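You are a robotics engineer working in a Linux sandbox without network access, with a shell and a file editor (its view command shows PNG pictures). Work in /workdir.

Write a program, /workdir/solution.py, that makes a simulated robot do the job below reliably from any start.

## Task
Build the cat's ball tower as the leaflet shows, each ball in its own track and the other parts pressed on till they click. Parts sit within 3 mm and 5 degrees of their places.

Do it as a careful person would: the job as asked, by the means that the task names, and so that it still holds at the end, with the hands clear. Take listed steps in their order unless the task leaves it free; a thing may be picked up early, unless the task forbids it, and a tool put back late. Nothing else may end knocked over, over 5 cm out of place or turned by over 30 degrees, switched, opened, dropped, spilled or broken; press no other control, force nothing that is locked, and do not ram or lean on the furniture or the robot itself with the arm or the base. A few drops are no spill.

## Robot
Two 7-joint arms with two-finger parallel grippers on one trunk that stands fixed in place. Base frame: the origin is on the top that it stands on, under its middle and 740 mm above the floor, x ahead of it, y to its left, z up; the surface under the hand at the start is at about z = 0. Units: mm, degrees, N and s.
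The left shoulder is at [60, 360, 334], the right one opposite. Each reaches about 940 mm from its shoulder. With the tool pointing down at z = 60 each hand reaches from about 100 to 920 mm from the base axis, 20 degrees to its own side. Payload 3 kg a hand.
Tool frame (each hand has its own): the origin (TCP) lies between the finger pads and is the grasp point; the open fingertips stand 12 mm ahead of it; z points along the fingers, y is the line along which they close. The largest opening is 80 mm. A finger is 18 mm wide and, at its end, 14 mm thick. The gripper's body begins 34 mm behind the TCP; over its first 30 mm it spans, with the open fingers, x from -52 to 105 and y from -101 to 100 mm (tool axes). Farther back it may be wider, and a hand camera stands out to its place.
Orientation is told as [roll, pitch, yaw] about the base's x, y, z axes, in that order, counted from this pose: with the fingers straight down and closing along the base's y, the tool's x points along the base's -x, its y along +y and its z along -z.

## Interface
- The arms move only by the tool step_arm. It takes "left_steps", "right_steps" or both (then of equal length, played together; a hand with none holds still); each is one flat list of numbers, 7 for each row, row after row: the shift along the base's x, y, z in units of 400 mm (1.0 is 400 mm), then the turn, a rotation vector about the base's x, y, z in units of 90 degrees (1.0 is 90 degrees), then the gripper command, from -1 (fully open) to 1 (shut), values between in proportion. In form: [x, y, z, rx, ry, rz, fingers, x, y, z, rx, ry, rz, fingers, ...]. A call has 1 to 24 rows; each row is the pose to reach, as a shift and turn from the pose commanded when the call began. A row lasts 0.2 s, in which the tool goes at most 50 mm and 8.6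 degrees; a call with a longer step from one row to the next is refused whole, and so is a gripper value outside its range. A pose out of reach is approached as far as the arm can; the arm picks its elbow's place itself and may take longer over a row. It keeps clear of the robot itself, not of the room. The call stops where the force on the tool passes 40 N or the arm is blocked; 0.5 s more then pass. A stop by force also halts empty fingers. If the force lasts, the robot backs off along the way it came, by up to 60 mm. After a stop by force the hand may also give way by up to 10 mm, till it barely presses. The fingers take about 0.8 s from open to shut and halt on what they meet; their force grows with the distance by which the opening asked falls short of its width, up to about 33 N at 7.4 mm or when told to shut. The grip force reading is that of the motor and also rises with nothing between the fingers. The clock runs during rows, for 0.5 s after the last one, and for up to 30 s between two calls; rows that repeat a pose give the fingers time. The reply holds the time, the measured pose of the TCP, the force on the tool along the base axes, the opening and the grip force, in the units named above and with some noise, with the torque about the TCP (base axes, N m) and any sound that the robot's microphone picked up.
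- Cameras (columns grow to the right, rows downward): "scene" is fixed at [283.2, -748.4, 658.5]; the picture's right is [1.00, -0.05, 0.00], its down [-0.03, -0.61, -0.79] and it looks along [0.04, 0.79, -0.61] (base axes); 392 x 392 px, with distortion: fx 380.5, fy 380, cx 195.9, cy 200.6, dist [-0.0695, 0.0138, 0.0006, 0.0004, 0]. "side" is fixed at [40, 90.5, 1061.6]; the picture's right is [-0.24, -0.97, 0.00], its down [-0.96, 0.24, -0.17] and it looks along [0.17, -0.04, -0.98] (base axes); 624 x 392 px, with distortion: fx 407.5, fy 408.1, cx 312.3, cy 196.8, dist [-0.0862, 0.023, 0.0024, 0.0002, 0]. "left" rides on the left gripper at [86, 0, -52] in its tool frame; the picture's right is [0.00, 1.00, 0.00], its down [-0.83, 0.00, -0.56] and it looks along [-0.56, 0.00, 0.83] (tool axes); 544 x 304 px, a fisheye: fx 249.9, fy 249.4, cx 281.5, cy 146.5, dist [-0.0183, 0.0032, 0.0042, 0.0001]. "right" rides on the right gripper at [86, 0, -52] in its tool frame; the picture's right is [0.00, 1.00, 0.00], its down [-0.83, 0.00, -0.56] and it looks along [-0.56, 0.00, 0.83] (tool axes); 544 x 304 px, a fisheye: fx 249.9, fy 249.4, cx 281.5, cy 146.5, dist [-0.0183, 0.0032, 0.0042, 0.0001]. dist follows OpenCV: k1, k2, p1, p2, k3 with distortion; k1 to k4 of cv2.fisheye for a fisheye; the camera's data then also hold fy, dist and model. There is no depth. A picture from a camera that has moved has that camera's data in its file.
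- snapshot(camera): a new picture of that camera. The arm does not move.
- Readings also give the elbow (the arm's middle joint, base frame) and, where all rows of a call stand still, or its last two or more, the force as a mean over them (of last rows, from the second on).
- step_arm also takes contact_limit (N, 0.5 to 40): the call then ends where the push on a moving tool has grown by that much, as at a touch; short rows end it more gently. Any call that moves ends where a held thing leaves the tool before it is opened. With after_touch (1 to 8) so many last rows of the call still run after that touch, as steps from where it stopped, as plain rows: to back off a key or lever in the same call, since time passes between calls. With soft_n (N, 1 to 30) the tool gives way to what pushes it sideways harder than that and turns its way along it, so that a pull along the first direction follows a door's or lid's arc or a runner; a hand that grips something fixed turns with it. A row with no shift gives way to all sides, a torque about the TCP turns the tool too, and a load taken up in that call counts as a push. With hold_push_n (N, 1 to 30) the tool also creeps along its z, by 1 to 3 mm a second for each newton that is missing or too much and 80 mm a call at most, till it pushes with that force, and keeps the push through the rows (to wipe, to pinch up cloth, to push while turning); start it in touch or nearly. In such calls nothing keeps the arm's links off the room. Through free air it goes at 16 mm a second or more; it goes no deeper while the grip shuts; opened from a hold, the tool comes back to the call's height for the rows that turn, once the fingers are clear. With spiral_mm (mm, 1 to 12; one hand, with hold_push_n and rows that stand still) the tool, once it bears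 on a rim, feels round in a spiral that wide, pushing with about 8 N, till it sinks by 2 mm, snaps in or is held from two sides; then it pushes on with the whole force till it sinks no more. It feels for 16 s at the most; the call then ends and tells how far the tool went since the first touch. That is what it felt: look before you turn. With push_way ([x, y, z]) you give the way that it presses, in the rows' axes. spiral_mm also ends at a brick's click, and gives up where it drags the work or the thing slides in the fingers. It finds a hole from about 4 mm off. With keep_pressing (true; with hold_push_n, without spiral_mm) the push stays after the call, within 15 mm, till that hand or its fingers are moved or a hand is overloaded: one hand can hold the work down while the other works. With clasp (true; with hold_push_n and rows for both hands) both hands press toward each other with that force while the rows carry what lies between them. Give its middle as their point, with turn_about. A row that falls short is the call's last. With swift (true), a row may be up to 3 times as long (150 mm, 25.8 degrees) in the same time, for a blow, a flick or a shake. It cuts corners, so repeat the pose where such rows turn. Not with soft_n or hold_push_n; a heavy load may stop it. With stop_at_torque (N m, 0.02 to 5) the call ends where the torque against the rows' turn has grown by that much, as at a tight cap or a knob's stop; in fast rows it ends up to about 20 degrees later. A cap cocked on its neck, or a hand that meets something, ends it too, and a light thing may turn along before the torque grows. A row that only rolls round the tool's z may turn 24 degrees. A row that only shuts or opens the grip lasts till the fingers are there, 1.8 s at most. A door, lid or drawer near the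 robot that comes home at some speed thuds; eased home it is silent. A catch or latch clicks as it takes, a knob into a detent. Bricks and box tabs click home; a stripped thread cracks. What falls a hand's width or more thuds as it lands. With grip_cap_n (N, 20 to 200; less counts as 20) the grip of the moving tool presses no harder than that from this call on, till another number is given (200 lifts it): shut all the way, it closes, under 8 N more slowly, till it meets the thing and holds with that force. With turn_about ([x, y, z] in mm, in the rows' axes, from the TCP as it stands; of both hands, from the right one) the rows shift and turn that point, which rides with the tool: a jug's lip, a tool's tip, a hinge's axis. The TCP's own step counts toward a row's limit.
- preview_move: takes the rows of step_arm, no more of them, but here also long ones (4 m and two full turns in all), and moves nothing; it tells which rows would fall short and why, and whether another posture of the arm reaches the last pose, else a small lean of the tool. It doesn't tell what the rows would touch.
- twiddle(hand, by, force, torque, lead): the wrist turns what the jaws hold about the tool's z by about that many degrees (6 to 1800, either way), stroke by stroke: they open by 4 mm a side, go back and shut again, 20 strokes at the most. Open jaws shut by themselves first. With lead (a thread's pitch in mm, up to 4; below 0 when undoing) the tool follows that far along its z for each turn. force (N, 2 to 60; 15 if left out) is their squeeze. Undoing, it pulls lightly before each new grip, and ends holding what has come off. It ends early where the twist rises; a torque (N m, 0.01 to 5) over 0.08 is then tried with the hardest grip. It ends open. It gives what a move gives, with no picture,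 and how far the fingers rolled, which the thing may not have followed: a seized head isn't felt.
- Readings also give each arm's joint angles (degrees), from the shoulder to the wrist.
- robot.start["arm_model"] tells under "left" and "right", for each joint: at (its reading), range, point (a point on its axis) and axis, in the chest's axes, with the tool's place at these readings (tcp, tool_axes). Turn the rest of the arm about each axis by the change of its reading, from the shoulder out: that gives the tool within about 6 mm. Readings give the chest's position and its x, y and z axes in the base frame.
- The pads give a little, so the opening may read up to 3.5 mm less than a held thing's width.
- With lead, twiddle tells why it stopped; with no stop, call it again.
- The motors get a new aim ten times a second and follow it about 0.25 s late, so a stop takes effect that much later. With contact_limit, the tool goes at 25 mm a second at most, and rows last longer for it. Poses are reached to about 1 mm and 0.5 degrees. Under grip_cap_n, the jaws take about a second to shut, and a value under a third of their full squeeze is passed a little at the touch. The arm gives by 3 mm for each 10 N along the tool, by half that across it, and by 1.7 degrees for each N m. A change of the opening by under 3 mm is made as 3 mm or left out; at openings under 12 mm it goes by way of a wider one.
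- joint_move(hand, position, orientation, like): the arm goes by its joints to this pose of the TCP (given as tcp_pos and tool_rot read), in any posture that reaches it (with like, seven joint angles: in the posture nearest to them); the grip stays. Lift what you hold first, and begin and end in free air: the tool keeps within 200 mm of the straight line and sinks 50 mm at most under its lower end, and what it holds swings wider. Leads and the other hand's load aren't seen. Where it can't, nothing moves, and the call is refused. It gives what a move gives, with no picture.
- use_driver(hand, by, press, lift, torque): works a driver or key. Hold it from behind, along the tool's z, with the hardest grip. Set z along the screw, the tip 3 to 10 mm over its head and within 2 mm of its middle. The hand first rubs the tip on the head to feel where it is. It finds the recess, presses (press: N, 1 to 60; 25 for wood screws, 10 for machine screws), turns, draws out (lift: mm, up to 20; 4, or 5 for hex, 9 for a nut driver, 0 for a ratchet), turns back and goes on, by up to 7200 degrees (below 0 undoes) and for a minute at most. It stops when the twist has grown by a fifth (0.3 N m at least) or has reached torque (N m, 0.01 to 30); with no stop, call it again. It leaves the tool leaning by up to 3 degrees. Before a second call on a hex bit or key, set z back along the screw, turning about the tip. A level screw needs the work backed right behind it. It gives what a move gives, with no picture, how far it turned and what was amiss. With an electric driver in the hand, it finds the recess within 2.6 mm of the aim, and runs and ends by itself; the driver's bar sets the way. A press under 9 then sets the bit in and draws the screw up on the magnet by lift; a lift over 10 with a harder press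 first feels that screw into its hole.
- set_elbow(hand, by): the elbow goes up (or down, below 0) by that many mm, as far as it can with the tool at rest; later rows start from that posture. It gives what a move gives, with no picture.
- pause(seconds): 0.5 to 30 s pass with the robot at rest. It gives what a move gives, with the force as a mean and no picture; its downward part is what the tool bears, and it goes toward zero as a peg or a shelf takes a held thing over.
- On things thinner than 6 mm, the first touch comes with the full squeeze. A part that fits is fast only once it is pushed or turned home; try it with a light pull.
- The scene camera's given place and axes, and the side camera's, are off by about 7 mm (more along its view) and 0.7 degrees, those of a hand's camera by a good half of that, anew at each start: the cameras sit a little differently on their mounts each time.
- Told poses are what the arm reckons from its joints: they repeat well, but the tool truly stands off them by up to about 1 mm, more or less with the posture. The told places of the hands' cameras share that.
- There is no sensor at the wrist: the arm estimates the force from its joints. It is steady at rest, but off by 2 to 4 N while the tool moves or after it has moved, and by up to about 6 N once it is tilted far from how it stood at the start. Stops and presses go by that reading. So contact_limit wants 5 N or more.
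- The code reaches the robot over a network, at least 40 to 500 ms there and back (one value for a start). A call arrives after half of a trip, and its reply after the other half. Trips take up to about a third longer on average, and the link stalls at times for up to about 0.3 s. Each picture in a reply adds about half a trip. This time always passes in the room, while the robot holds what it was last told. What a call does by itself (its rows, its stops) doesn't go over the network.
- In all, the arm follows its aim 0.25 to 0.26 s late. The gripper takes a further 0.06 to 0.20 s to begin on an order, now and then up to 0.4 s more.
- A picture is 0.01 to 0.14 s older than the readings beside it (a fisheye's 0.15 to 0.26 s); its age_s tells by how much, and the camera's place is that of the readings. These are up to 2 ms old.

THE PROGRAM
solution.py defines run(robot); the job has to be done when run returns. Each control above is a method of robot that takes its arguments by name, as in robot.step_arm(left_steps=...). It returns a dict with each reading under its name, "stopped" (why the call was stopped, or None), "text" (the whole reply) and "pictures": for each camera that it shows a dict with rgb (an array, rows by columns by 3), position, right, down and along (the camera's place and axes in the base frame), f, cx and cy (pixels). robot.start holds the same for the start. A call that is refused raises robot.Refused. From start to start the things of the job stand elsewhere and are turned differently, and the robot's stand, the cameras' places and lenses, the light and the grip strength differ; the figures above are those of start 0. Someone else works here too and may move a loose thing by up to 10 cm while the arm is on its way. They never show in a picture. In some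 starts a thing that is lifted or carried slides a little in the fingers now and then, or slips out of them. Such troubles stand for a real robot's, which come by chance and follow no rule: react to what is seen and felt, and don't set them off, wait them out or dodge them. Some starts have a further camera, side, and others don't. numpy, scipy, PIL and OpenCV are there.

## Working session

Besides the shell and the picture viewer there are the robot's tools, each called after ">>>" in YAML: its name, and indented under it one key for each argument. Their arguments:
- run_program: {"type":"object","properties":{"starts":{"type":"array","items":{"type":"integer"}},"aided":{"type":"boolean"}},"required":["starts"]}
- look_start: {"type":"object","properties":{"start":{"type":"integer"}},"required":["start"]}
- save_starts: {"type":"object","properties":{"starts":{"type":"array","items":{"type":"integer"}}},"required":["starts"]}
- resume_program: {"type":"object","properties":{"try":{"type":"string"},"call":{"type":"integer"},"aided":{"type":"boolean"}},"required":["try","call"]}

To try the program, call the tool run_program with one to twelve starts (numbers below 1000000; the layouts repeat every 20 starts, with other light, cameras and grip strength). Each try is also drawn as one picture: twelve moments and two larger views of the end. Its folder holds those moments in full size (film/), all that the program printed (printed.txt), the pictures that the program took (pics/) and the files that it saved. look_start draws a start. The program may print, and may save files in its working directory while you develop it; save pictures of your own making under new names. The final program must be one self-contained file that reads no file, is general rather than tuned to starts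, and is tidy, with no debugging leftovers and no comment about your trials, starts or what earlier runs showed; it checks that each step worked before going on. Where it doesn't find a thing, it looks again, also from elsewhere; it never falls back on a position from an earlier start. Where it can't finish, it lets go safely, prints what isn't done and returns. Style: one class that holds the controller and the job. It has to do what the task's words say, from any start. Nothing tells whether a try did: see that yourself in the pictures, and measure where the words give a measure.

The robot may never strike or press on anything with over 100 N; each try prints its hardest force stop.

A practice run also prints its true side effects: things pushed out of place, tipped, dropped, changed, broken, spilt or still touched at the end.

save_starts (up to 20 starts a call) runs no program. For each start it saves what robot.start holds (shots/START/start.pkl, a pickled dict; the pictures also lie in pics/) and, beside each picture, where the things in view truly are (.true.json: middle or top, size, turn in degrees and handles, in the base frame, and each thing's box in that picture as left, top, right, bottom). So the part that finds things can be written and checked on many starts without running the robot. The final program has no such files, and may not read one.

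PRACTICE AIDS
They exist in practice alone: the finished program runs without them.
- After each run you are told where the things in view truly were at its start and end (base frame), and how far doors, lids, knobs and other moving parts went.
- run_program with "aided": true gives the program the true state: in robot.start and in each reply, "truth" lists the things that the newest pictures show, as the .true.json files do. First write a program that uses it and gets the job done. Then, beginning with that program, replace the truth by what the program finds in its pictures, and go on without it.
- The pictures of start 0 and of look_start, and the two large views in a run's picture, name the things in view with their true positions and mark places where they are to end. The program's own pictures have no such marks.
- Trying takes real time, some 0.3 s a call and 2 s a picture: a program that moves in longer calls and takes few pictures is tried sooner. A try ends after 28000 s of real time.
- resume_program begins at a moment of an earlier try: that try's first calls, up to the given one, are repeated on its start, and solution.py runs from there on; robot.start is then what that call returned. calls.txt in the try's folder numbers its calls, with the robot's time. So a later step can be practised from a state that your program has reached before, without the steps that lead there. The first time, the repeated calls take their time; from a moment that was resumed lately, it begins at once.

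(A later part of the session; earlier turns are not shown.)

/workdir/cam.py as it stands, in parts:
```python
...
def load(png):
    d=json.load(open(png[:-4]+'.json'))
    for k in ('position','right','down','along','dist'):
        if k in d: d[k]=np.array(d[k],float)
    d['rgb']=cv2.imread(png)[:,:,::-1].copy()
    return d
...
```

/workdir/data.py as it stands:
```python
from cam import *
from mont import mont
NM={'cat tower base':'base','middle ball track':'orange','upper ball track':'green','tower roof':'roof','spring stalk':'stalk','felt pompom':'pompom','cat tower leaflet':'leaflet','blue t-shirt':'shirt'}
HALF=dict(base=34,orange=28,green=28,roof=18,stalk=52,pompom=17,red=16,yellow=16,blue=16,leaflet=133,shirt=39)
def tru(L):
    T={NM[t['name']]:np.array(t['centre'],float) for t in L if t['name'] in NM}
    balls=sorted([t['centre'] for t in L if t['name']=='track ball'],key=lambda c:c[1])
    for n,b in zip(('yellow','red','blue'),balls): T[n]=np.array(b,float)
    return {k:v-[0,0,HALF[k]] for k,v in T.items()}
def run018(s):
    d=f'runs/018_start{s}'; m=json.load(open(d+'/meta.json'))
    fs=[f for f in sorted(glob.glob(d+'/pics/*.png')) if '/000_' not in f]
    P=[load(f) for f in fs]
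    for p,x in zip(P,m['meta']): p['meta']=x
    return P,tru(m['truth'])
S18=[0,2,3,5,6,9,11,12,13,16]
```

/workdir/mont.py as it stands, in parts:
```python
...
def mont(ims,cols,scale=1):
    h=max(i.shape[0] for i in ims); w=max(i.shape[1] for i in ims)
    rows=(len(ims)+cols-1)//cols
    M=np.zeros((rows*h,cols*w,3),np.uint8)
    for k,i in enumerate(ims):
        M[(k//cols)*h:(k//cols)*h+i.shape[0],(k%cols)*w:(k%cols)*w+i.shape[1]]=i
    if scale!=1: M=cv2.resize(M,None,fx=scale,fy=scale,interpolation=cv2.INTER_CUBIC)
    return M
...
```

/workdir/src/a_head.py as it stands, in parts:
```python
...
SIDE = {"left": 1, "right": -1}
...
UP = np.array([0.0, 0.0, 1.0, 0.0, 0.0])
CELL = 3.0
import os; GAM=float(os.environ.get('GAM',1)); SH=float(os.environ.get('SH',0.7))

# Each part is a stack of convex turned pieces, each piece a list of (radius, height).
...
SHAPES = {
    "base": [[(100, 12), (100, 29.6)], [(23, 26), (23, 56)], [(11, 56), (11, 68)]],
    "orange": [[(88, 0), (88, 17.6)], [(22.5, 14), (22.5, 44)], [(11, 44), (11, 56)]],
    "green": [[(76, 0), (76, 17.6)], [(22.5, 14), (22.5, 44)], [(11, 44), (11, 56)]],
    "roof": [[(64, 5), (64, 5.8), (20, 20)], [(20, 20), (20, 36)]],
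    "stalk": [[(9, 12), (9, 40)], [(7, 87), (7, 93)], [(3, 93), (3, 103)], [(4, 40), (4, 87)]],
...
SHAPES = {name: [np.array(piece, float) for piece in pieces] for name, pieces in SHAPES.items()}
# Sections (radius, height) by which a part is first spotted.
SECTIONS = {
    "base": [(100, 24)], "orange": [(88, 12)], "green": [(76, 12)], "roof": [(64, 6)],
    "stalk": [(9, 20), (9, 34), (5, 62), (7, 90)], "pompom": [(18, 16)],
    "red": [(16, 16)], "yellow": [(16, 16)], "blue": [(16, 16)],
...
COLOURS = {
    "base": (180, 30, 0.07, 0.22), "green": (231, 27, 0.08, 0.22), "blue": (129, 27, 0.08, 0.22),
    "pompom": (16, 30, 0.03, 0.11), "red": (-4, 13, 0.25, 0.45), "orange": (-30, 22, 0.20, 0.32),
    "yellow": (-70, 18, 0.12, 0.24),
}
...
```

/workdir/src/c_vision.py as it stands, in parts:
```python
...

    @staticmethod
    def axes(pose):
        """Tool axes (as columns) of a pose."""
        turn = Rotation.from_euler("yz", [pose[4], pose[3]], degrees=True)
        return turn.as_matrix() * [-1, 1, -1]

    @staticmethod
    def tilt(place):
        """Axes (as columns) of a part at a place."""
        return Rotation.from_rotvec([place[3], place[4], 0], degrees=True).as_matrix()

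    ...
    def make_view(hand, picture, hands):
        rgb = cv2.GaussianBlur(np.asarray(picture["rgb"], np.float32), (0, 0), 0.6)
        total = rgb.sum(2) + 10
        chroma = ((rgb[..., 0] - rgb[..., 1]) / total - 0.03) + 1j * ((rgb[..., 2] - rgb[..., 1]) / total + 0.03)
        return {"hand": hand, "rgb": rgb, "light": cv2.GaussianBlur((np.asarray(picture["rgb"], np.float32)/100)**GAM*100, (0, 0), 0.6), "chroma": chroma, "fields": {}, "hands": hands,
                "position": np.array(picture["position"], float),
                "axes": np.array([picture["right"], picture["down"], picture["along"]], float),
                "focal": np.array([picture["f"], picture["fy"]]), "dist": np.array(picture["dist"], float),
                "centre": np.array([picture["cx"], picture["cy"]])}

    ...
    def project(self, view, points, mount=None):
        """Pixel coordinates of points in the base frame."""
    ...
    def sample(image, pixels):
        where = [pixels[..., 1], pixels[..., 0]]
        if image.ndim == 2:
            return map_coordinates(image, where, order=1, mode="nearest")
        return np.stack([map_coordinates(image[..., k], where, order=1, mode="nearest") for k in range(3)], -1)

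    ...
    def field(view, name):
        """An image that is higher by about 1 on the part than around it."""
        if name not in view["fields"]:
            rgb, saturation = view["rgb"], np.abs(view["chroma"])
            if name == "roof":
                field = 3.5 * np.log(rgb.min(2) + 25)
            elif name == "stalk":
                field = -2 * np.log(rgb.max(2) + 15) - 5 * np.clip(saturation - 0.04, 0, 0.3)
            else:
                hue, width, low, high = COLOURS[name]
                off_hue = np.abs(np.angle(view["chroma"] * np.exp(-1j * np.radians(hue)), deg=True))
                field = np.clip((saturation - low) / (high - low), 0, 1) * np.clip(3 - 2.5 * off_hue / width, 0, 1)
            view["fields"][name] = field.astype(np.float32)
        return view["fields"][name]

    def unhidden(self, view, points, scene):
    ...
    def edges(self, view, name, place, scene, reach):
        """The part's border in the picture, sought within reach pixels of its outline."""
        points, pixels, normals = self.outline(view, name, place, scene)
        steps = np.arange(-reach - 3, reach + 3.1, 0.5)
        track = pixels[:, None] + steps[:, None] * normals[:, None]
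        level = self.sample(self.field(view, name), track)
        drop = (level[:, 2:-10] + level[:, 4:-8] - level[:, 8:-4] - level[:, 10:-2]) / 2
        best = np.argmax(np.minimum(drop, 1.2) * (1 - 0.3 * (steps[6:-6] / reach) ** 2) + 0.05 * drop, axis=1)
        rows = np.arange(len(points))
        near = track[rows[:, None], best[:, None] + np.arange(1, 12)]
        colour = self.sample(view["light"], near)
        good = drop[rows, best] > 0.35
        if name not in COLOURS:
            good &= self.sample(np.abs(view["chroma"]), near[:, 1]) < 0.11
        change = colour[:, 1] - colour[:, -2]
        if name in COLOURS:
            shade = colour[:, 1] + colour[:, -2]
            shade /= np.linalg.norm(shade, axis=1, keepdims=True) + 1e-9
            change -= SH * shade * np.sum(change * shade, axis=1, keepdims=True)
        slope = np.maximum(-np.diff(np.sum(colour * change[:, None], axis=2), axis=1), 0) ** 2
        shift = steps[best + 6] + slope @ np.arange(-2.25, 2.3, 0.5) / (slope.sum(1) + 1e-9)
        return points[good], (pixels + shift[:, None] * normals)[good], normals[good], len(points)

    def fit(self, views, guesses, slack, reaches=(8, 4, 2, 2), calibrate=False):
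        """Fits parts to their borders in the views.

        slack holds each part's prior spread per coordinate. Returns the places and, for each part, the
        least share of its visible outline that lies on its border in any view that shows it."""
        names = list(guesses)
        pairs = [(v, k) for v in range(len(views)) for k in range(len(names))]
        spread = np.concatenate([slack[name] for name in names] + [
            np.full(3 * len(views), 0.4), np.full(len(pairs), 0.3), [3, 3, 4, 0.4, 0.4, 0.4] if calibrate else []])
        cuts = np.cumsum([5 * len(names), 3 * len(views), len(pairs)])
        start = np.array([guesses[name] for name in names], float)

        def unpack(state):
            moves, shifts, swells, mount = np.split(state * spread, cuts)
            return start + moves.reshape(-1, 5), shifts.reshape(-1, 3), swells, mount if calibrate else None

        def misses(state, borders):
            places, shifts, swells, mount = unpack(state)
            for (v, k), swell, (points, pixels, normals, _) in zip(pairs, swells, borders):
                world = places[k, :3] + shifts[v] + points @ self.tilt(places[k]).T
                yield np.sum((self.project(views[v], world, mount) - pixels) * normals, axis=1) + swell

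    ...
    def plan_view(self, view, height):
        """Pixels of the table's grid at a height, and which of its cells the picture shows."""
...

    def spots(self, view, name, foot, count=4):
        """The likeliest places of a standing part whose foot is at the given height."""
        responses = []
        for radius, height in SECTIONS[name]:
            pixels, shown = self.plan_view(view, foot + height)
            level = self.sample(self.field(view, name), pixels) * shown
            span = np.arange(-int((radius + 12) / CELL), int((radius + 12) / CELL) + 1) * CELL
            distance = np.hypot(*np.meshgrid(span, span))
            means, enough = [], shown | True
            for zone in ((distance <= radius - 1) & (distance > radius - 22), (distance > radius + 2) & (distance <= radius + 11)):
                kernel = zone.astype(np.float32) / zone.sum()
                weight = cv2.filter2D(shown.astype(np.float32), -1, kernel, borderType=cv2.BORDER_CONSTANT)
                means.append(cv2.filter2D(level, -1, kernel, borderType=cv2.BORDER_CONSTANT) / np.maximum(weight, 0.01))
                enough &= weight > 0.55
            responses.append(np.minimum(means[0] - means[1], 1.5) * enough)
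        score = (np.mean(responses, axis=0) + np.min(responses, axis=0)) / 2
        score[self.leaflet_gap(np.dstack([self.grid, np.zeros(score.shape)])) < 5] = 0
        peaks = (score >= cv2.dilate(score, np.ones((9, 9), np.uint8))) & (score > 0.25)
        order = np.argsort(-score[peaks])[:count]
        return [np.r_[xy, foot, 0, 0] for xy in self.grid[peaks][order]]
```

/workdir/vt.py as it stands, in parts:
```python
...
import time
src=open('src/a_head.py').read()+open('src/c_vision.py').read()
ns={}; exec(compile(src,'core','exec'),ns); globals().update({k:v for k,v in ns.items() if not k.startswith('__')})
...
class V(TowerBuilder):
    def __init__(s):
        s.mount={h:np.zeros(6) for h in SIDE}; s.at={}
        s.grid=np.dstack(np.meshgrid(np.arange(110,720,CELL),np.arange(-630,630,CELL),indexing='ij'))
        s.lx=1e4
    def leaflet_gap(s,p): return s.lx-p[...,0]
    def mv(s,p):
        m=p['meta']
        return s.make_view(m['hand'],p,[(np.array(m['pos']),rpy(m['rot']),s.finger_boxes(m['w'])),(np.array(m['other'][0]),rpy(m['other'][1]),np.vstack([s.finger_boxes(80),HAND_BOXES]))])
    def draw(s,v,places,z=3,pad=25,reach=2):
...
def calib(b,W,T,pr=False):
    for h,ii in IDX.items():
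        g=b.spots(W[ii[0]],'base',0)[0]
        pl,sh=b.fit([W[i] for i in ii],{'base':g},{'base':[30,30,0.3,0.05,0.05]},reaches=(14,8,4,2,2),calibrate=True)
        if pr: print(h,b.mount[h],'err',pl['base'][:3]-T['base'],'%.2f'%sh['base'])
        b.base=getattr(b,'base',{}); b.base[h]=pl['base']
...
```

```bash
cd /workdir && python3 - <<'EOF'
s=open('src/a_head.py').read()
s=s.replace("\nimport os; GAM=float(os.environ.get('GAM',1)); SH=float(os.environ.get('SH',0.7))","").replace('[[(100, 12), (100, 29.6)]','[[(100, 13), (100, 29.7)]')
open('src/a_head.py','w').write(s)
s=open('src/c_vision.py').read()
s=s.replace('change -= SH * shade','change -= 0.7 * shade')
s=s.replace('"light": cv2.GaussianBlur((np.asarray(picture["rgb"], np.float32)/100)**GAM*100, (0, 0), 0.6), "chroma"','"light": light, "chroma"')
s=s.replace('''        total = rgb.sum(2) + 10
''','''        light = cv2.GaussianBlur(np.asarray(picture["rgb"], np.float32) ** 1.8, (0, 0), 0.6)
        total = rgb.sum(2) + 10
''')
s=s.replace("np.full(len(pairs), 0.3)","np.full(len(pairs), 0.35)").replace("* normals, axis=1) + swell","* normals, axis=1) + swell - 0.2").replace("[3, 3, 4, 0.4, 0.4, 0.4]","[3, 3, 4.5, 0.3, 0.3, 0.3]")
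open('src/c_vision.py','w').write(s)
EOF
cat > vt2.py <<'EOF'
from vt import *
B=pickle.load(open('bundle.pkl','rb'))
OV={'base':(0,1),'orange':(0,),'green':(1,),'roof':(1,),'red':(0,),'blue':(0,),'yellow':(0,),'pompom':(1,),'stalk':(1,)}
CL={'orange':5,'green':9,'roof':10,'red':4,'blue':4,'pompom':8,'stalk':11}
E={}
for si,s in enumerate(S18):
    P,T=run018(s); b=V(); W=[b.mv(p) for p in P]; b.lx=T['leaflet'][0]-96
    line=f'{s}: '
    for n,ii in OV.items():
        for i in ii:
            c=b.spots(W[i],n,2); out=[]
            for g in c:
                pl,sh=b.fit([W[i]],{n:g},{n:[10,10,2,.05,.05]},reaches=(5,2,2))
                out.append(('%s%.2f'%('*' if np.linalg.norm(pl[n][:2]-T[n][:2])<15 else '',sh[n])))
            line+=f'{n} '+','.join(out)+' | '
    print(line)
    calib(b,W,T)
    for h in SIDE: E.setdefault('mount',[]).append(b.mount[h]-B[si][0][h])
    for n,i in CL.items():
        g=np.r_[T[n],0,0]+[3,-3,0,0,0]
        pl,sh=b.fit([W[i]],{n:g},{n:[10,10,3,.05,.05]})
        E.setdefault(n,[]).append(np.r_[pl[n][:3]-T[n],sh[n]])
for n,e in E.items(): print(n,np.mean(e,0),np.std(e,0),np.min(e,0)[-1])
EOF
time python3 vt2.py
```

```text
0: base *0.91 | base *0.99 | orange *0.98 | green *1.00 | roof 0.00,0.15,0.33,0.24 | red *0.74 | blue *1.00,0.55,0.39,0.45 | yellow *0.50 | pompom 1.00,*0.69 | stalk 0.49,0.24,0.36,*0.97 | 
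2: base *0.94 | base *0.92 | orange *0.99 | green *0.88 | roof 0.20,0.27,*1.00,0.27 | red *1.00 | blue *1.00,0.38,0.39,0.39 | yellow *1.00 | pompom *1.00,1.00 | stalk 0.26,0.32,0.46,*0.94 | 
3: base *0.97 | base *0.93 | orange *1.00 | green *0.98 | roof *1.00,0.26,0.22,0.33 | red *1.00 | blue *1.00,0.47,0.44,0.41 | yellow *1.00 | pompom *1.00,1.00 | stalk 0.36,0.31,0.31,0.56 | 
5: base *0.94 | base *0.94 | orange *0.97 | green *1.00 | roof *1.00,0.22,0.00,0.35 | red *0.91 | blue *1.00,0.45,0.41,0.38 | yellow *0.82 | pompom *1.00,0.88,0.85 | stalk 0.33,0.39,0.41,*1.00 | 
6: base *0.98 | base *0.99 | orange *0.96 | green *0.94 | roof *1.00,0.42,0.22,0.28 | red *1.00 | blue *1.00,0.39,0.34,0.50 | yellow *1.00 | pompom *1.00,1.00 | stalk 0.24,0.38,*1.00,0.35 | 
9: base *0.89 | base *0.96 | orange *0.92 | green *0.93 | roof 0.30,0.00,0.24,*1.00 | red *0.92 | blue *1.00,0.62,0.41,0.43 | yellow *0.86 | pompom *1.00,1.00 | stalk 0.53,*0.94,0.27,0.39 | 
11: base *0.93 | base *0.96 | orange *1.00 | green *0.91 | roof 0.00,0.29,0.26,0.13 | red *0.80 | blue *1.00,0.52,0.35,0.52 | yellow *0.71 | pompom *1.00,1.00 | stalk 0.45,0.28,*0.94,0.41 | 
12: base *0.98 | base *0.90 | orange *0.99 | green *0.99 | roof *1.00,0.20,0.39,0.19 | red *0.91 | blue *1.00,0.66,0.35,0.61 | yellow *1.00 | pompom *1.00,0.96 | stalk *1.00,0.11,0.29,0.24 | 
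13: base *0.91 | base *1.00 | orange *0.91 | green *0.95 | roof *1.00,0.26,0.26,0.20 | red *1.00 | blue *1.00,0.39,0.46,0.38 | yellow *1.00 | pompom *0.97,1.00 | stalk 0.32,0.33,0.19,0.26 | 
16: base *0.89 | base *0.99 | orange *0.94 | green *0.98 | roof 0.00,0.29,0.27,*1.00 | red *0.92 | blue *0.94,0.52,0.59,0.34 | yellow *0.86 | pompom 1.00 | stalk 0.38,0.35,0.32,0.49 | 
mount [-0.11 -0.16 -0.27 -0.04  0.04 -0.05] [0.28 0.52 0.31 0.11 0.07 0.09] -0.20133658986025013
orange [ 0.08  0.44 -0.09  0.85] [0.38 0.69 0.69 0.05] 0.7697841726618705
green [ 0.    0.06 -0.07  0.89] [0.45 0.55 0.64 0.04] 0.8125
roof [-0.02  0.31 -0.04  1.  ] [0.49 0.51 0.34 0.  ] 1.0
red [ 0.29 -0.06 -0.2   0.99] [0.28 0.42 0.34 0.04] 0.875
blue [ 0.36  0.34 -0.5   1.  ] [0.46 0.5  0.39 0.  ] 1.0
pompom [-0.23  0.33 -0.1   0.94] [0.77 0.65 1.86 0.11] 0.6633663366336634
stalk [-0.41  0.78  0.1   0.94] [0.4  0.78 1.56 0.06] 0.8333333333333334
real	0m35.547s
user	0m45.061s
sys	0m0.256s
```

```bash
cd /workdir && cat > vt3.py <<'EOF'
from vt import *
B=pickle.load(open('bundle.pkl','rb')); ims=[]
for si,s in enumerate(S18):
    P,T=run018(s); b=V(); b.mount=B[si][0]; v=b.mv(P[8]); n='pompom'
    pl,sh=b.fit([v],{n:np.r_[T[n],0,0]+[3,-3,0,0,0]},{n:[10,10,3,.05,.05]})
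    print(s,pl[n][:3]-T[n],'%.2f'%sh[n]); ims.append(b.draw(v,pl,4,pad=30))
cv2.imwrite('v/a.png',mont(ims,5))
EOF
python3 vt3.py
```

```text
0 [ 1.6   1.09 -5.34] 0.65
2 [-0.71  0.56  0.26] 0.98
3 [-0.52 -0.19  0.07] 1.00
5 [0.07 0.33 0.82] 0.99
6 [-0.35 -0.32  0.68] 1.00
9 [-0.61  0.11  0.99] 1.00
11 [ 0.61  0.3  -0.99] 0.77
12 [-0.35  0.48 -0.33] 1.00
13 [-0.58  0.89  0.96] 1.00
16 [-0.73 -0.83  0.41] 1.00
```

View /workdir/v/a.png

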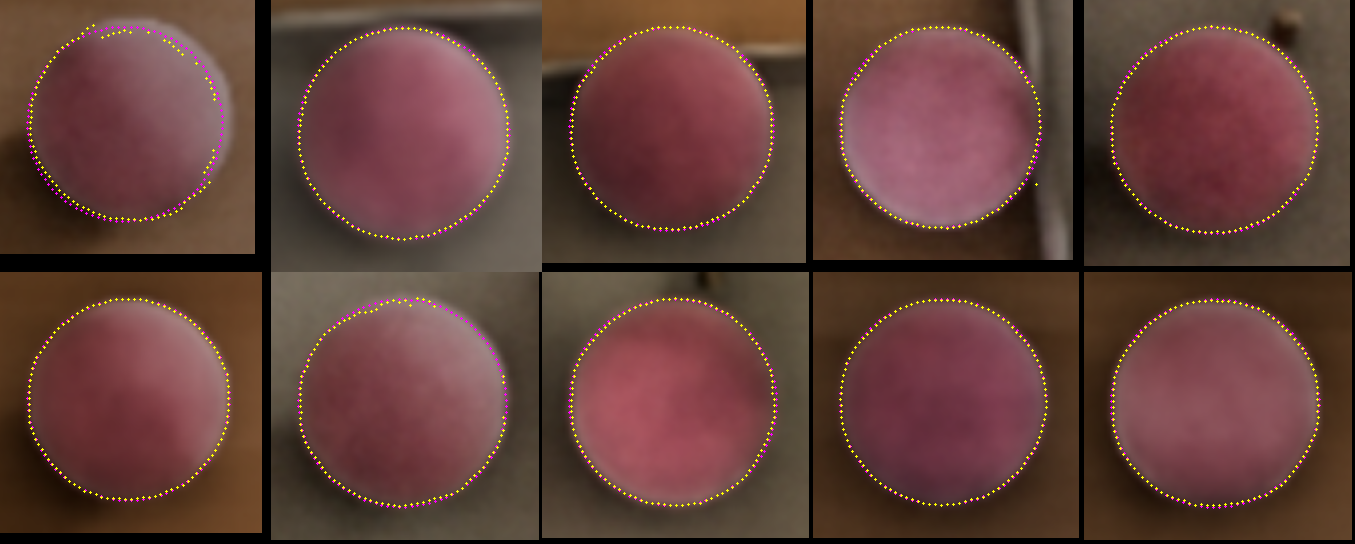

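```bash
cd /workdir && python3 - <<'EOF'
s=open('src/c_vision.py').read()
a=s.index("        level = self.sample(self.field(view, name), track)"); b=s.index("        slope = np.maximum(-np.diff")
s=s[:a]+'''        level = self.sample(self.field(view, name), track)
        beyond = (level[:, 8:-4] + level[:, 10:-2]) / 2
        score = (level[:, 2:-10] + level[:, 4:-8]) / 2 - beyond
        if name in COLOURS:
            # A sheen can wash the colour out at the border, so any sharp step counts a little.
            tone = np.log(self.sample(view["rgb"], track) + 25)
            step = np.linalg.norm(tone[:, 3:-9] - tone[:, 9:-3], axis=2)
            score = 6 * step * np.clip(0.35 + score, 0, 1) * (1 - 0.8 * beyond)
        best = np.argmax(np.sqrt(np.maximum(score, 0)) * (1 - 0.4 * (steps[6:-6] / reach) ** 2), axis=1)
        rows = np.arange(len(points))
        near = track[rows[:, None], best[:, None] + np.arange(1, 12)]
        colour = self.sample(view["light"], near)
        change = colour[:, 1] - colour[:, -2]
        good = score[rows, best] > 0.35
        if name in COLOURS:
            shade = colour[:, 1] + colour[:, -2]
            shade /= np.linalg.norm(shade, axis=1, keepdims=True) + 1e-9
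            change -= 0.7 * shade * np.sum(change * shade, axis=1, keepdims=True)
            inward = pixels[:, None] - np.arange(2, 15, 2)[:, None] * normals[:, None]
            good &= self.sample(self.field(view, name), inward).max(1, initial=0) > 0.3
        else:
            good &= self.sample(np.abs(view["chroma"]), near[:, 1]) < 0.11
'''+s[b:]
s=s.replace('''* np.clip(3 - 2.5 * off_hue / width, 0, 1)
''','''* np.clip(3 - 2.5 * off_hue / width, 0, 1)
                if name == "pompom":
                    field *= cv2.erode(np.clip((0.42 - saturation) / 0.1, 0, 1), np.ones((5, 5), np.uint8))
''')
a=s.index("    def spots(")
s=s[:a]+'''    def spots(self, view, name, foot, count=5):
        """The likeliest places of a standing part: where it differs from what lies all round it."""
        responses = []
        for radius, height in SECTIONS[name]:
            pixels, shown = self.plan_view(view, foot + height)
            level = self.sample(self.field(view, name), pixels) * shown
            span = np.arange(-int(radius / CELL) - 4, int(radius / CELL) + 5) * CELL
            offset = span[:, None] + 1j * span
            inner = (np.abs(offset) <= radius - 1) & (np.abs(offset) > radius - 12)
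            outer = (np.abs(offset) > radius + 2) & (np.abs(offset) <= radius + 10)

            def mean_over(zone):
                kernel = zone.astype(np.float32) / zone.sum()
                weight = cv2.filter2D(shown.astype(np.float32), -1, kernel, borderType=cv2.BORDER_CONSTANT)
                total = cv2.filter2D(level, -1, kernel, borderType=cv2.BORDER_CONSTANT)
                return total / np.maximum(weight, 0.01), weight > 0.6

            total = sectors = 0
            for way in np.exp(2j * np.pi * np.arange(8) / 8):
                sector = np.abs(np.angle(offset / way)) <= np.pi / 8
                inside, seen_inside = mean_over(inner & sector if radius > 20 else inner)
                outside, seen_outside = mean_over(outer & sector)
                total = total + np.clip(inside - outside, -1, 0.8) * seen_inside * seen_outside
                sectors = sectors + 1.0 * seen_inside * seen_outside
            responses.append(total / (1 + sectors * 7 / 8) * (sectors >= 4))
        score = (np.mean(responses, axis=0) + np.min(responses, axis=0)) / 2
        ground = np.dstack([self.grid, np.zeros(score.shape)])
        score[(self.leaflet_gap(ground) < 5) | (self.stand_gap(ground) < 0)] = 0
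        peaks = (score >= cv2.dilate(score, np.ones((9, 9), np.uint8))) & (score > 0.2)
        self.dbg = np.sort(score[peaks])[::-1]
        return [np.r_[xy, foot, 0, 0] for xy in self.grid[peaks][np.argsort(-score[peaks])[:count]]]
'''
s=s.replace('''    @staticmethod
    def rings(''','''    @staticmethod
    def stand_gap(points):
        """Distance from the feet of the robot's arms and trunk."""
        x, y = points[..., 0], np.abs(points[..., 1])
        return np.minimum(np.hypot(x - 45, y - SHOULDER[1]) - 88, np.hypot(x, y) - 70)

    @staticmethod
    def rings(''')
open('src/c_vision.py','w').write(s)
s=open('vt2.py').read()
s=s.replace("for g in c:","for g,sc in list(zip(c,b.dbg))[:4]:").replace("'%s%.2f'%(","'%s%d/%d'%(").replace(",sh[n])))",",sc*100,sh[n]*100)))")
open('vt2.py','w').write(s)
EOF
python3 vt2.py; python3 vt3.py
```

```text
0: base *80/91 | base *77/97 | orange *72/98 | green *79/98 | roof 80/0,80/0,80/0,80/0 | red *42/100 | blue *80/100,45/58,38/72,37/63 | yellow *31/100 | pompom *63/100,35/96 | stalk 41/43,37/33,*34/97,31/36 | 
2: base *79/90 | base *79/91 | orange *76/98 | green *79/90 | roof *80/100,*80/100,*80/100,*80/100 | red *80/100 | blue *80/100,*80/100,*80/100,*80/100 | yellow *80/100,*80/100 | pompom *80/100 | stalk 54/40,52/32,48/40,*46/94 | 
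3: base 74/90 | base *79/88 | orange *70/100 | green *80/92 | roof *80/100,*80/100,*80/100,*80/100 | red *80/100,*80/100 | blue *76/100,44/50,40/52,33/41 | yellow *80/100,*80/100 | pompom *80/100,*80/100 | stalk 48/40,46/28,46/20,43/55 | 
5: base *75/91 | base *80/94 | orange *73/95 | green *80/96,*80/96,*80/96,*80/96 | roof *80/100,*80/100,*80/100,*80/100 | red *77/94 | blue *80/100,*80/100,43/54,42/56 | yellow *78/100 | pompom *80/97 | stalk 53/43,51/36,37/0,32/37 | 
6: base *79/90 | base *80/100 | orange *72/99 | green *80/95,*80/95 | roof *80/100,*80/100,*80/100,*80/100 | red *80/100 | blue *80/100,*80/100,48/48,41/73 | yellow *80/100,*80/100,*80/100 | pompom *80/100,*80/100 | stalk 51/32,48/32,*39/97,35/25 | 
9: base *80/90,*80/91 | base *79/96 | orange *80/92,*80/92,*80/92 | green *80/95,*80/95,*80/95 | roof 79/0,*79/100,59/26,59/33 | red *73/100 | blue *80/100,*80/100,48/58,35/55 | yellow *78/100 | pompom *74/100,*74/100 | stalk 59/35,*43/94,39/22,38/47 | 
11: base *79/90 | base *79/95 | orange *74/97 | green *80/99 | roof 80/0,*75/100,58/30,58/0 | red *65/97 | blue *80/100,49/48,38/55,36/72 | yellow *63/100 | pompom *75/100 | stalk 53/47,45/30,*37/94,36/26 | 
12: base *78/91 | base *80/93 | orange *73/99 | green *80/98,*80/98 | roof *80/100,*80/100,*80/100,*80/100 | red *79/91 | blue *80/100,*80/100,43/59,42/50 | yellow *80/100 | pompom *80/100,*80/100 | stalk 50/26,47/31,*40/100,31/11 | 
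13: base *78/89 | base *79/99 | orange *75/92 | green *77/97 | roof *79/100,65/0,62/18,54/23 | red *80/100,*80/100,*80/100,*80/100 | blue *80/100,50/45,36/45,32/51 | yellow *80/100,*80/100,*80/100,*80/100 | pompom *65/93 | stalk 51/39,49/0,48/25,47/39 | 
16: base *78/95 | base *80/96,*80/96 | orange *80/93 | green *79/93 | roof *80/100,*80/100,*80/100,80/0 | red *80/100 | blue *76/100,35/51,27/64,26/34 | yellow *73/100 | pompom  | stalk 47/37,44/38,41/45,29/35 | 
mount [-0.1  -0.3  -0.38 -0.07  0.02 -0.01] [0.4  0.71 0.37 0.15 0.12 0.14] -0.20749184162622902
orange [-0.    0.46 -0.31  0.84] [0.54 0.77 0.74 0.06] 0.762589928057554
green [-0.01  0.14 -0.29  0.85] [0.47 0.56 0.83 0.02] 0.8
roof [-0.03  0.32 -0.06  1.  ] [0.48 0.57 0.36 0.  ] 1.0
red [ 0.17 -0.22  0.22  1.  ] [0.29 0.49 0.23 0.  ] 1.0
blue [ 0.36  0.18 -0.28  1.  ] [0.43 0.46 0.29 0.  ] 1.0
pompom [-0.44  0.21  0.66  1.  ] [0.53 0.59 0.39 0.01] 0.9807692307692307
stalk [-0.44  0.8   0.16  0.95] [0.38 0.78 1.57 0.05] 0.8333333333333334
0 [-0.35 -0.01  1.21] 1.00
2 [-0.79  0.53  0.46] 1.00
3 [-0.47 -0.17  0.1 ] 1.00
5 [0.26 0.33 0.62] 0.98
6 [-0.26 -0.32  0.54] 1.00
9 [-0.61  0.11  1.  ] 1.00
11 [0.26 0.21 0.64] 0.98
12 [-0.33  0.46 -0.35] 1.00
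13 [-0.51  0.91  0.87] 1.00
16 [-0.7  -0.83  0.38] 1.00
```

```bash
cd /workdir && python3 - <<'EOF'
s=open('src/c_vision.py').read()
s=s.replace('''        if name in COLOURS:
            # A sheen''','''        if name in SPHERES:
            # A sheen''')
s=s.replace('''            inward = pixels[:, None] - np.arange(2, 15, 2)[:, None] * normals[:, None]
            good &= self.sample(self.field(view, name), inward).max(1, initial=0) > 0.3
''','''            inward = pixels[:, None] - np.arange(2, 15 + reach, 2)[:, None] * normals[:, None]
            good &= self.sample(self.field(view, name), inward).max(1, initial=0) > 0.3
''')
a=s.index("            total = sectors = 0"); b=s.index("        score = (np.mean(responses")
s=s[:a]+'''            sectors = []
            for way in np.exp(2j * np.pi * np.arange(8) / 8):
                sector = np.abs(np.angle(offset / way)) <= np.pi / 8
                inside, seen_inside = mean_over(inner & sector if radius > 20 else inner)
                outside, seen_outside = mean_over(outer & sector)
                sectors.append(np.where(seen_inside & seen_outside, np.tanh(inside - outside), 0.1))
            responses.append(np.average(np.sort(sectors, axis=0), axis=0, weights=[2, 3, 3, 2, 1, 1, 1, 1]))
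'''+s[b:]
s=s.replace("score = (np.mean(responses, axis=0) + np.min(responses, axis=0)) / 2","score = np.mean(responses, axis=0)").replace("(score > 0.2)","(score > 0.15)")
open('src/c_vision.py','w').write(s)
s=open('src/a_head.py').read()
s=s.replace("# Sections (radius","BALLS = (\"red\", \"yellow\", \"blue\")\nSPHERES = BALLS + (\"pompom\",)\n# Sections (radius").replace('[(9, 20), (9, 34), (5, 62), (7, 90)]','[(10, 22), (10, 30), (8, 91)]')
open('src/a_head.py','w').write(s)
EOF
python3 vt2.py | sed 's/base.*| roof/roof/'
```

```text
0: roof 88/0,*54/98,50/0,47/34 | red *39/100 | blue *69/100,32/58,24/72,21/68 | yellow *30/100 | pompom *55/100,32/96 | stalk *57/97,37/51,33/15,29/64 | 
2: roof *77/100,72/0,53/27,48/27 | red *66/100 | blue *69/100,30/38,22/55,20/55 | yellow *69/100 | pompom *72/100 | stalk *68/94,39/43,38/32,36/61 | 
3: roof *81/100,57/0,49/22,44/34 | red *67/100 | blue *64/100,30/50,22/52,19/35 | yellow *73/100 | pompom *75/100 | stalk *80/100,51/40,42/56,35/55 | 
5: roof *79/100,77/0,61/22,52/0 | red *64/94 | blue *73/100,26/53,25/56,25/54 | yellow *65/100 | pompom *71/97 | stalk *76/100,44/36,38/21,37/36 | 
6: roof *77/100,48/0,46/47,43/28 | red *68/100 | blue *70/100,33/45,27/73,22/40 | yellow *72/100 | pompom *73/100 | stalk *68/97,39/45,35/32,30/5 | 
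9: roof 77/0,*72/100,47/30,47/24 | red *62/100 | blue *69/100,33/58,23/54,15/21 | yellow *65/100 | pompom *36/100 | stalk *65/94,43/36,40/35,34/0 | 
11: roof 83/0,*66/100,48/30,45/0 | red *57/97 | blue *70/100,36/48,23/72,20/47 | yellow *55/100 | pompom *63/100 | stalk *63/94,54/57,33/44,31/13 | 
12: roof *85/100,58/0,53/22,48/0 | red *66/91 | blue *68/100,29/62,28/63,27/56 | yellow *72/100 | pompom *73/100 | stalk *78/100,44/40,34/0,34/33 | 
13: roof *74/100,56/0,51/18,44/30 | red *70/100,17/41 | blue *73/100,33/45,18/40,16/37 | yellow *72/100 | pompom *53/96 | stalk *72/97,41/40,37/25,35/27 | 
16: roof 84/0,*76/100,57/26,46/25 | red *67/100 | blue *64/100,22/51,18/43,18/64 | yellow *62/100 | pompom  | stalk *73/94,48/51,38/11,31/13 | 
mount [-0.07 -0.38 -0.15 -0.08  0.04 -0.05] [0.3  0.56 0.31 0.12 0.08 0.1 ] -0.2151697317763231
orange [0.13 0.35 0.06 0.88] [0.43 0.7  0.72 0.07] 0.7482014388489209
green [ 0.05  0.09 -0.27  0.9 ] [0.47 0.55 0.77 0.04] 0.84375
roof [-0.12  0.3  -0.12  1.  ] [0.5  0.52 0.35 0.  ] 1.0
red [ 0.15 -0.    0.05  1.  ] [0.26 0.43 0.23 0.  ] 1.0
blue [ 0.25  0.33 -0.42  1.  ] [0.41 0.48 0.27 0.  ] 1.0
pompom [-0.52  0.23  0.57  1.  ] [0.53 0.58 0.35 0.01] 0.9807692307692307
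stalk [-0.56  0.85  0.09  0.95] [0.37 0.76 1.6  0.05] 0.8333333333333334
```

```bash
cd /workdir && cat > src/d_map.py <<'EOF'

    # ------------------------------------------------------------------ surroundings

    def map_surroundings(self, views):
        """Finds the leaflet's front edge, the rims of the trays and any heap of cloth."""
        rims, fronts, heaps = [], [], []
        for view in views:
            pixels, shown = self.plan_view(view, 4)
            ground = np.dstack([self.grid, np.full(shown.shape, 4.0)])
            covered = np.zeros(view["rgb"].shape[:2], np.uint8)
            for name, place in self.at.items():
                cloud = np.concatenate([self.rings(piece + [5, 0], 24) for piece in SHAPES[name]])
                cloud = place[:3] + np.vstack([cloud, cloud * [1, 1, 0]]) @ self.tilt(place).T
                cv2.fillConvexPoly(covered, cv2.convexHull(self.project(view, cloud).astype(np.int32)), 1)
            shown &= (self.sample(covered, pixels) == 0) & (self.stand_gap(ground) > 0)
            shown &= self.grid[..., 1] * SIDE[view["hand"]] > -90
            warmth = self.sample(np.real(view["chroma"] * np.exp(1j * np.radians(40))), pixels)
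            warmth = cv2.GaussianBlur(warmth, (0, 0), 0.8)
            trusted = cv2.erode(shown.astype(np.uint8), np.ones((5, 5), np.uint8)) > 0
            forward, sideways = np.gradient(warmth)
            steep = np.hypot(forward, sideways)
            wood = np.percentile(warmth[shown], 65)
            border = trusted & (steep > 0.13 * wood) & (steep >= 0.8 * cv2.dilate(steep, np.ones((3, 3), np.uint8)))
            rims.append(self.grid[border])
            brightness = self.sample(view["rgb"].min(2), pixels)
            pale_beyond = np.roll(brightness, -4, 0) > 1.15 * np.roll(brightness, 4, 0)
            fronts.append(self.grid[border & (-forward > 0.9 * steep) & pale_beyond & (self.grid[..., 0] > 380)])
            cold = (shown & (warmth < -0.06)).astype(np.uint8)
            heaps.append(self.grid[::5, ::5][cv2.morphologyEx(cold, cv2.MORPH_OPEN, np.ones((9, 9), np.uint8))[::5, ::5] > 0])
        self.rims, self.heaps = np.concatenate(rims), np.concatenate(heaps)
        self.fronts = fronts = np.concatenate(fronts)
        best = []
        for angle in np.radians(np.arange(-20, 20.1, 1.0)):
            depth = fronts @ [np.cos(angle), np.sin(angle)]
            for edge in np.arange(380, 720, 2.0):
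                on_line = np.abs(depth - edge) < 3.5
                if on_line.sum() > len(best):
                    best, line = fronts[on_line], (angle, edge)
        if len(best) < 40:
            return False
        ahead = np.array([np.cos(line[0]), np.sin(line[0])])
        along = np.array([-ahead[1], ahead[0]])
        ends = np.percentile(best @ along, [2, 98])
        self.leaflet = (ahead, along, line[1], ends.mean(), max(np.ptp(ends) / 2, LEAFLET_WIDTH - np.ptp(ends) / 2) + 10)
        return True

    def leaflet_gap(self, points):
        """Distance from the leaflet, which leans back from its front edge."""
        if self.leaflet is None:
            return np.full(points.shape[:-1], np.inf)
        ahead, along, edge, middle, half = self.leaflet
        face = (edge - points[..., :2] @ ahead) * np.cos(LEAFLET_LEAN) + points[..., 2] * np.sin(LEAFLET_LEAN)
        return np.max([face, np.abs(points[..., :2] @ along - middle) - half, points[..., 2] - LEAFLET_HEIGHT], axis=0)
EOF
sed -i 's/^CELL = 3.0/CELL = 3.0\nLEAFLET_WIDTH, LEAFLET_HEIGHT, LEAFLET_LEAN = 420.0, 270.0, np.radians(25)/' src/a_head.py
sed -i "s#+open('src/c_vision.py').read()#+open('src/c_vision.py').read()+open('src/d_map.py').read()#; s/        s.lx=1e4/        s.leaflet=None/; /def leaflet_gap(s,p)/d" vt.py
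cat > vt4.py <<'EOF'
from vt import *
B=pickle.load(open('bundle.pkl','rb')); ims=[]
for si,s in enumerate(S18):
    P,T=run018(s); b=V(); W=[b.mv(p) for p in P[:2]]; b.at=B[si][1]
    ok=b.map_surroundings(W); a,l,e,m,h=b.leaflet; c=T['leaflet'][:2]
    print(s,ok,'ang %.0f'%np.degrees(np.arctan2(a[1],a[0])),'edge err %.1f'%(e-(c@a-96.5)),'mid err %.0f half %.0f'%(m-c@l,h),len(b.rims),len(b.heaps))
    im=np.zeros(b.grid.shape[:2]+(3,),np.uint8)
    for v in W:
        px,sh=b.plan_view(v,4); k=sh&(b.grid[...,1]*SIDE[v['hand']]>0); im[k]=np.clip(b.sample(v['rgb'],px)[k][:,::-1]*130/np.median(v['rgb'].max(2)),0,255)
    for pts,col in ((b.rims,(0,255,255)),(b.fronts,(0,0,255)),(b.heaps,(255,0,255))):
        ij=((pts-[110,-630])/CELL).round().astype(int); im[ij[:,0],ij[:,1]]=col
    ims.append(im[::-1,::-1])
cv2.imwrite('v/a.png',mont(ims[:9],3,1.2))
EOF
python3 vt4.py
```

```text
0 True ang -2 edge err -5.0 mid err -4 half 231 3957 108
2 True ang -1 edge err -6.8 mid err -126 half 358 2743 119
3 True ang 4 edge err -12.5 mid err -79 half 308 2883 110
5 True ang 3 edge err -1.3 mid err 66 half 268 3498 146
6 True ang -1 edge err 0.9 mid err -4 half 226 2813 128
9 True ang 3 edge err -7.1 mid err -20 half 241 2340 100
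11 True ang -1 edge err -3.7 mid err -29 half 252 2643 109
12 True ang -1 edge err 4.5 mid err 64 half 271 2983 137
13 True ang 0 edge err 0.5 mid err -1 half 228 2523 130
16 True ang -4 edge err -3.6 mid err -2 half 230 2249 121
```

View /workdir/v/a.png

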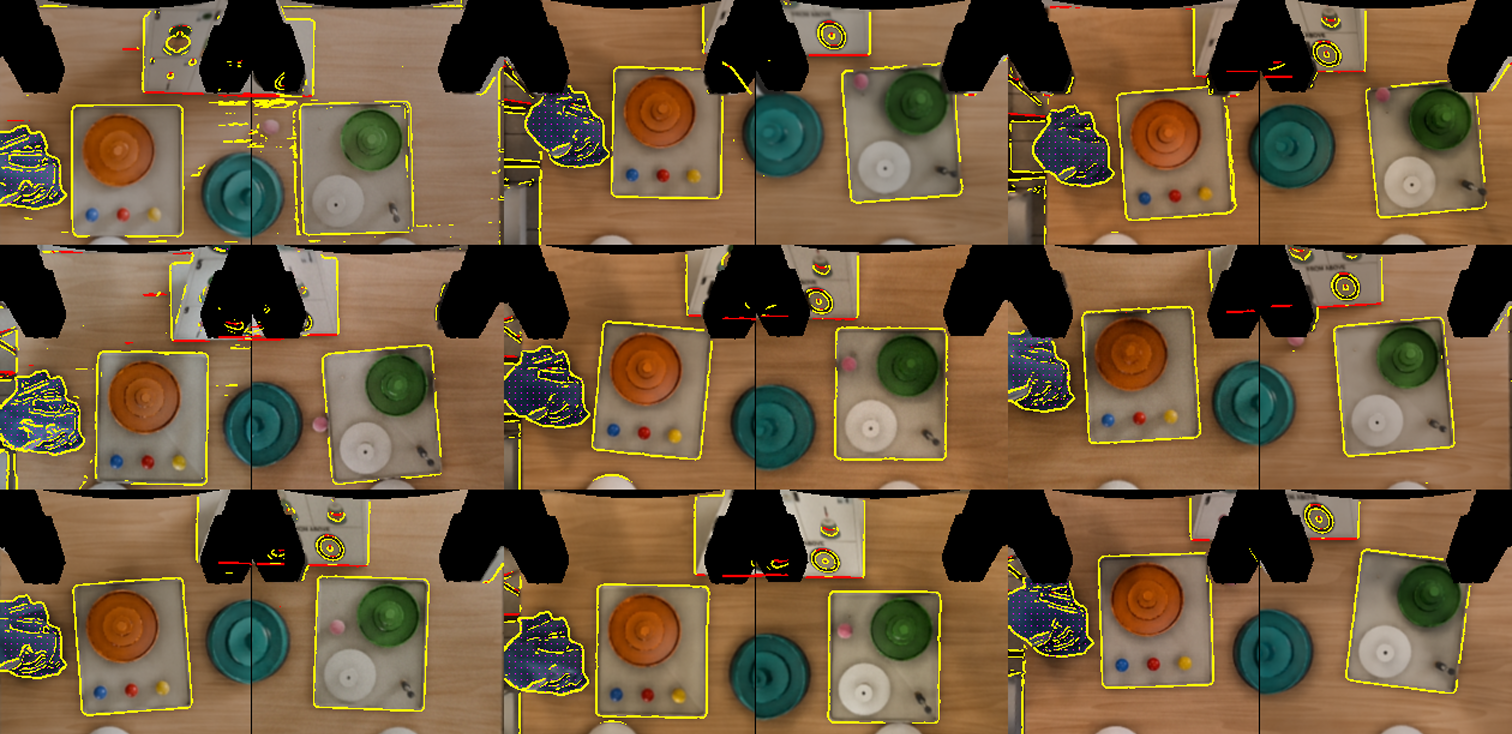

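```bash
cd /workdir && grep -h -i "heard" runs/*/printed.txt | sort | uniq -c | sort -rn | head -8; grep -h "fall short" runs/*/printed.txt | head -3 | cut -c1-500; cat exp8.py | head -40; sed -n 1,12p runs/015_start7/calls.txt | cut -c1-200
```

```text
      4    >> ['heard: snap']
      1    >> ['heard: thud, thud']
{'stopped': None, 'text': "right hand would fall short: row 2, 3 (row 2: the arm would meet the robot's body; short by 81.0 mm and 0.0 degrees; no clear posture reaches the last pose from here; it does with the tool turned by [-8.0, 13.0, 2.0] degrees about the base axes)", 'right hand would fall short': "row 2, 3 (row 2: the arm would meet the robot's body; short by 81.0 mm and 0.0 degrees; no clear posture reaches the last pose from here; it does with the tool turned by [-8.0, 13.0, 2.0] degre
stalk top 0 10 right hand would fall short: row 2, 3 (row 2: the arm would meet the robot's body; short by 81.0 mm and 0.0 degrees; no clear posture reaches the last
stalk top 0 20 right hand would fall short: row 2, 3 (row 2: the arm would meet the robot's body; short by 51.0 mm and 0.0 degrees; no clear posture reaches the last
def run(robot):
    b=B(robot); h='right'; b.grip[h]=1
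    b.st(h); b.snap(h)
    b.move(h,[400,-150,420],rpy(0,0,50))
    b.move(h,[380,-150,420],rpy(0,-70,90)); b.st(h); b.snap(h); b.tr('felt pompom',h)
    b.move('left',[380,20,380],rpy(0,-40,-90)); b.st('left'); b.snap('left')
    b.move('left',[380,-50,400],rpy(0,-50,-90)); b.st('left'); b.snap('left')
1 1.6 s step_arm
2 3.0 s step_arm
3 5.1 s step_arm
4 5.2 s snapshot
5 6.3 s step_arm
6 7.1 s step_arm
7 7.2 s snapshot
8 8.6 s step_arm
9 9.7 s step_arm
10 9.8 s snapshot
11 12.2 s step_arm
12 12.2 s snapshot
```

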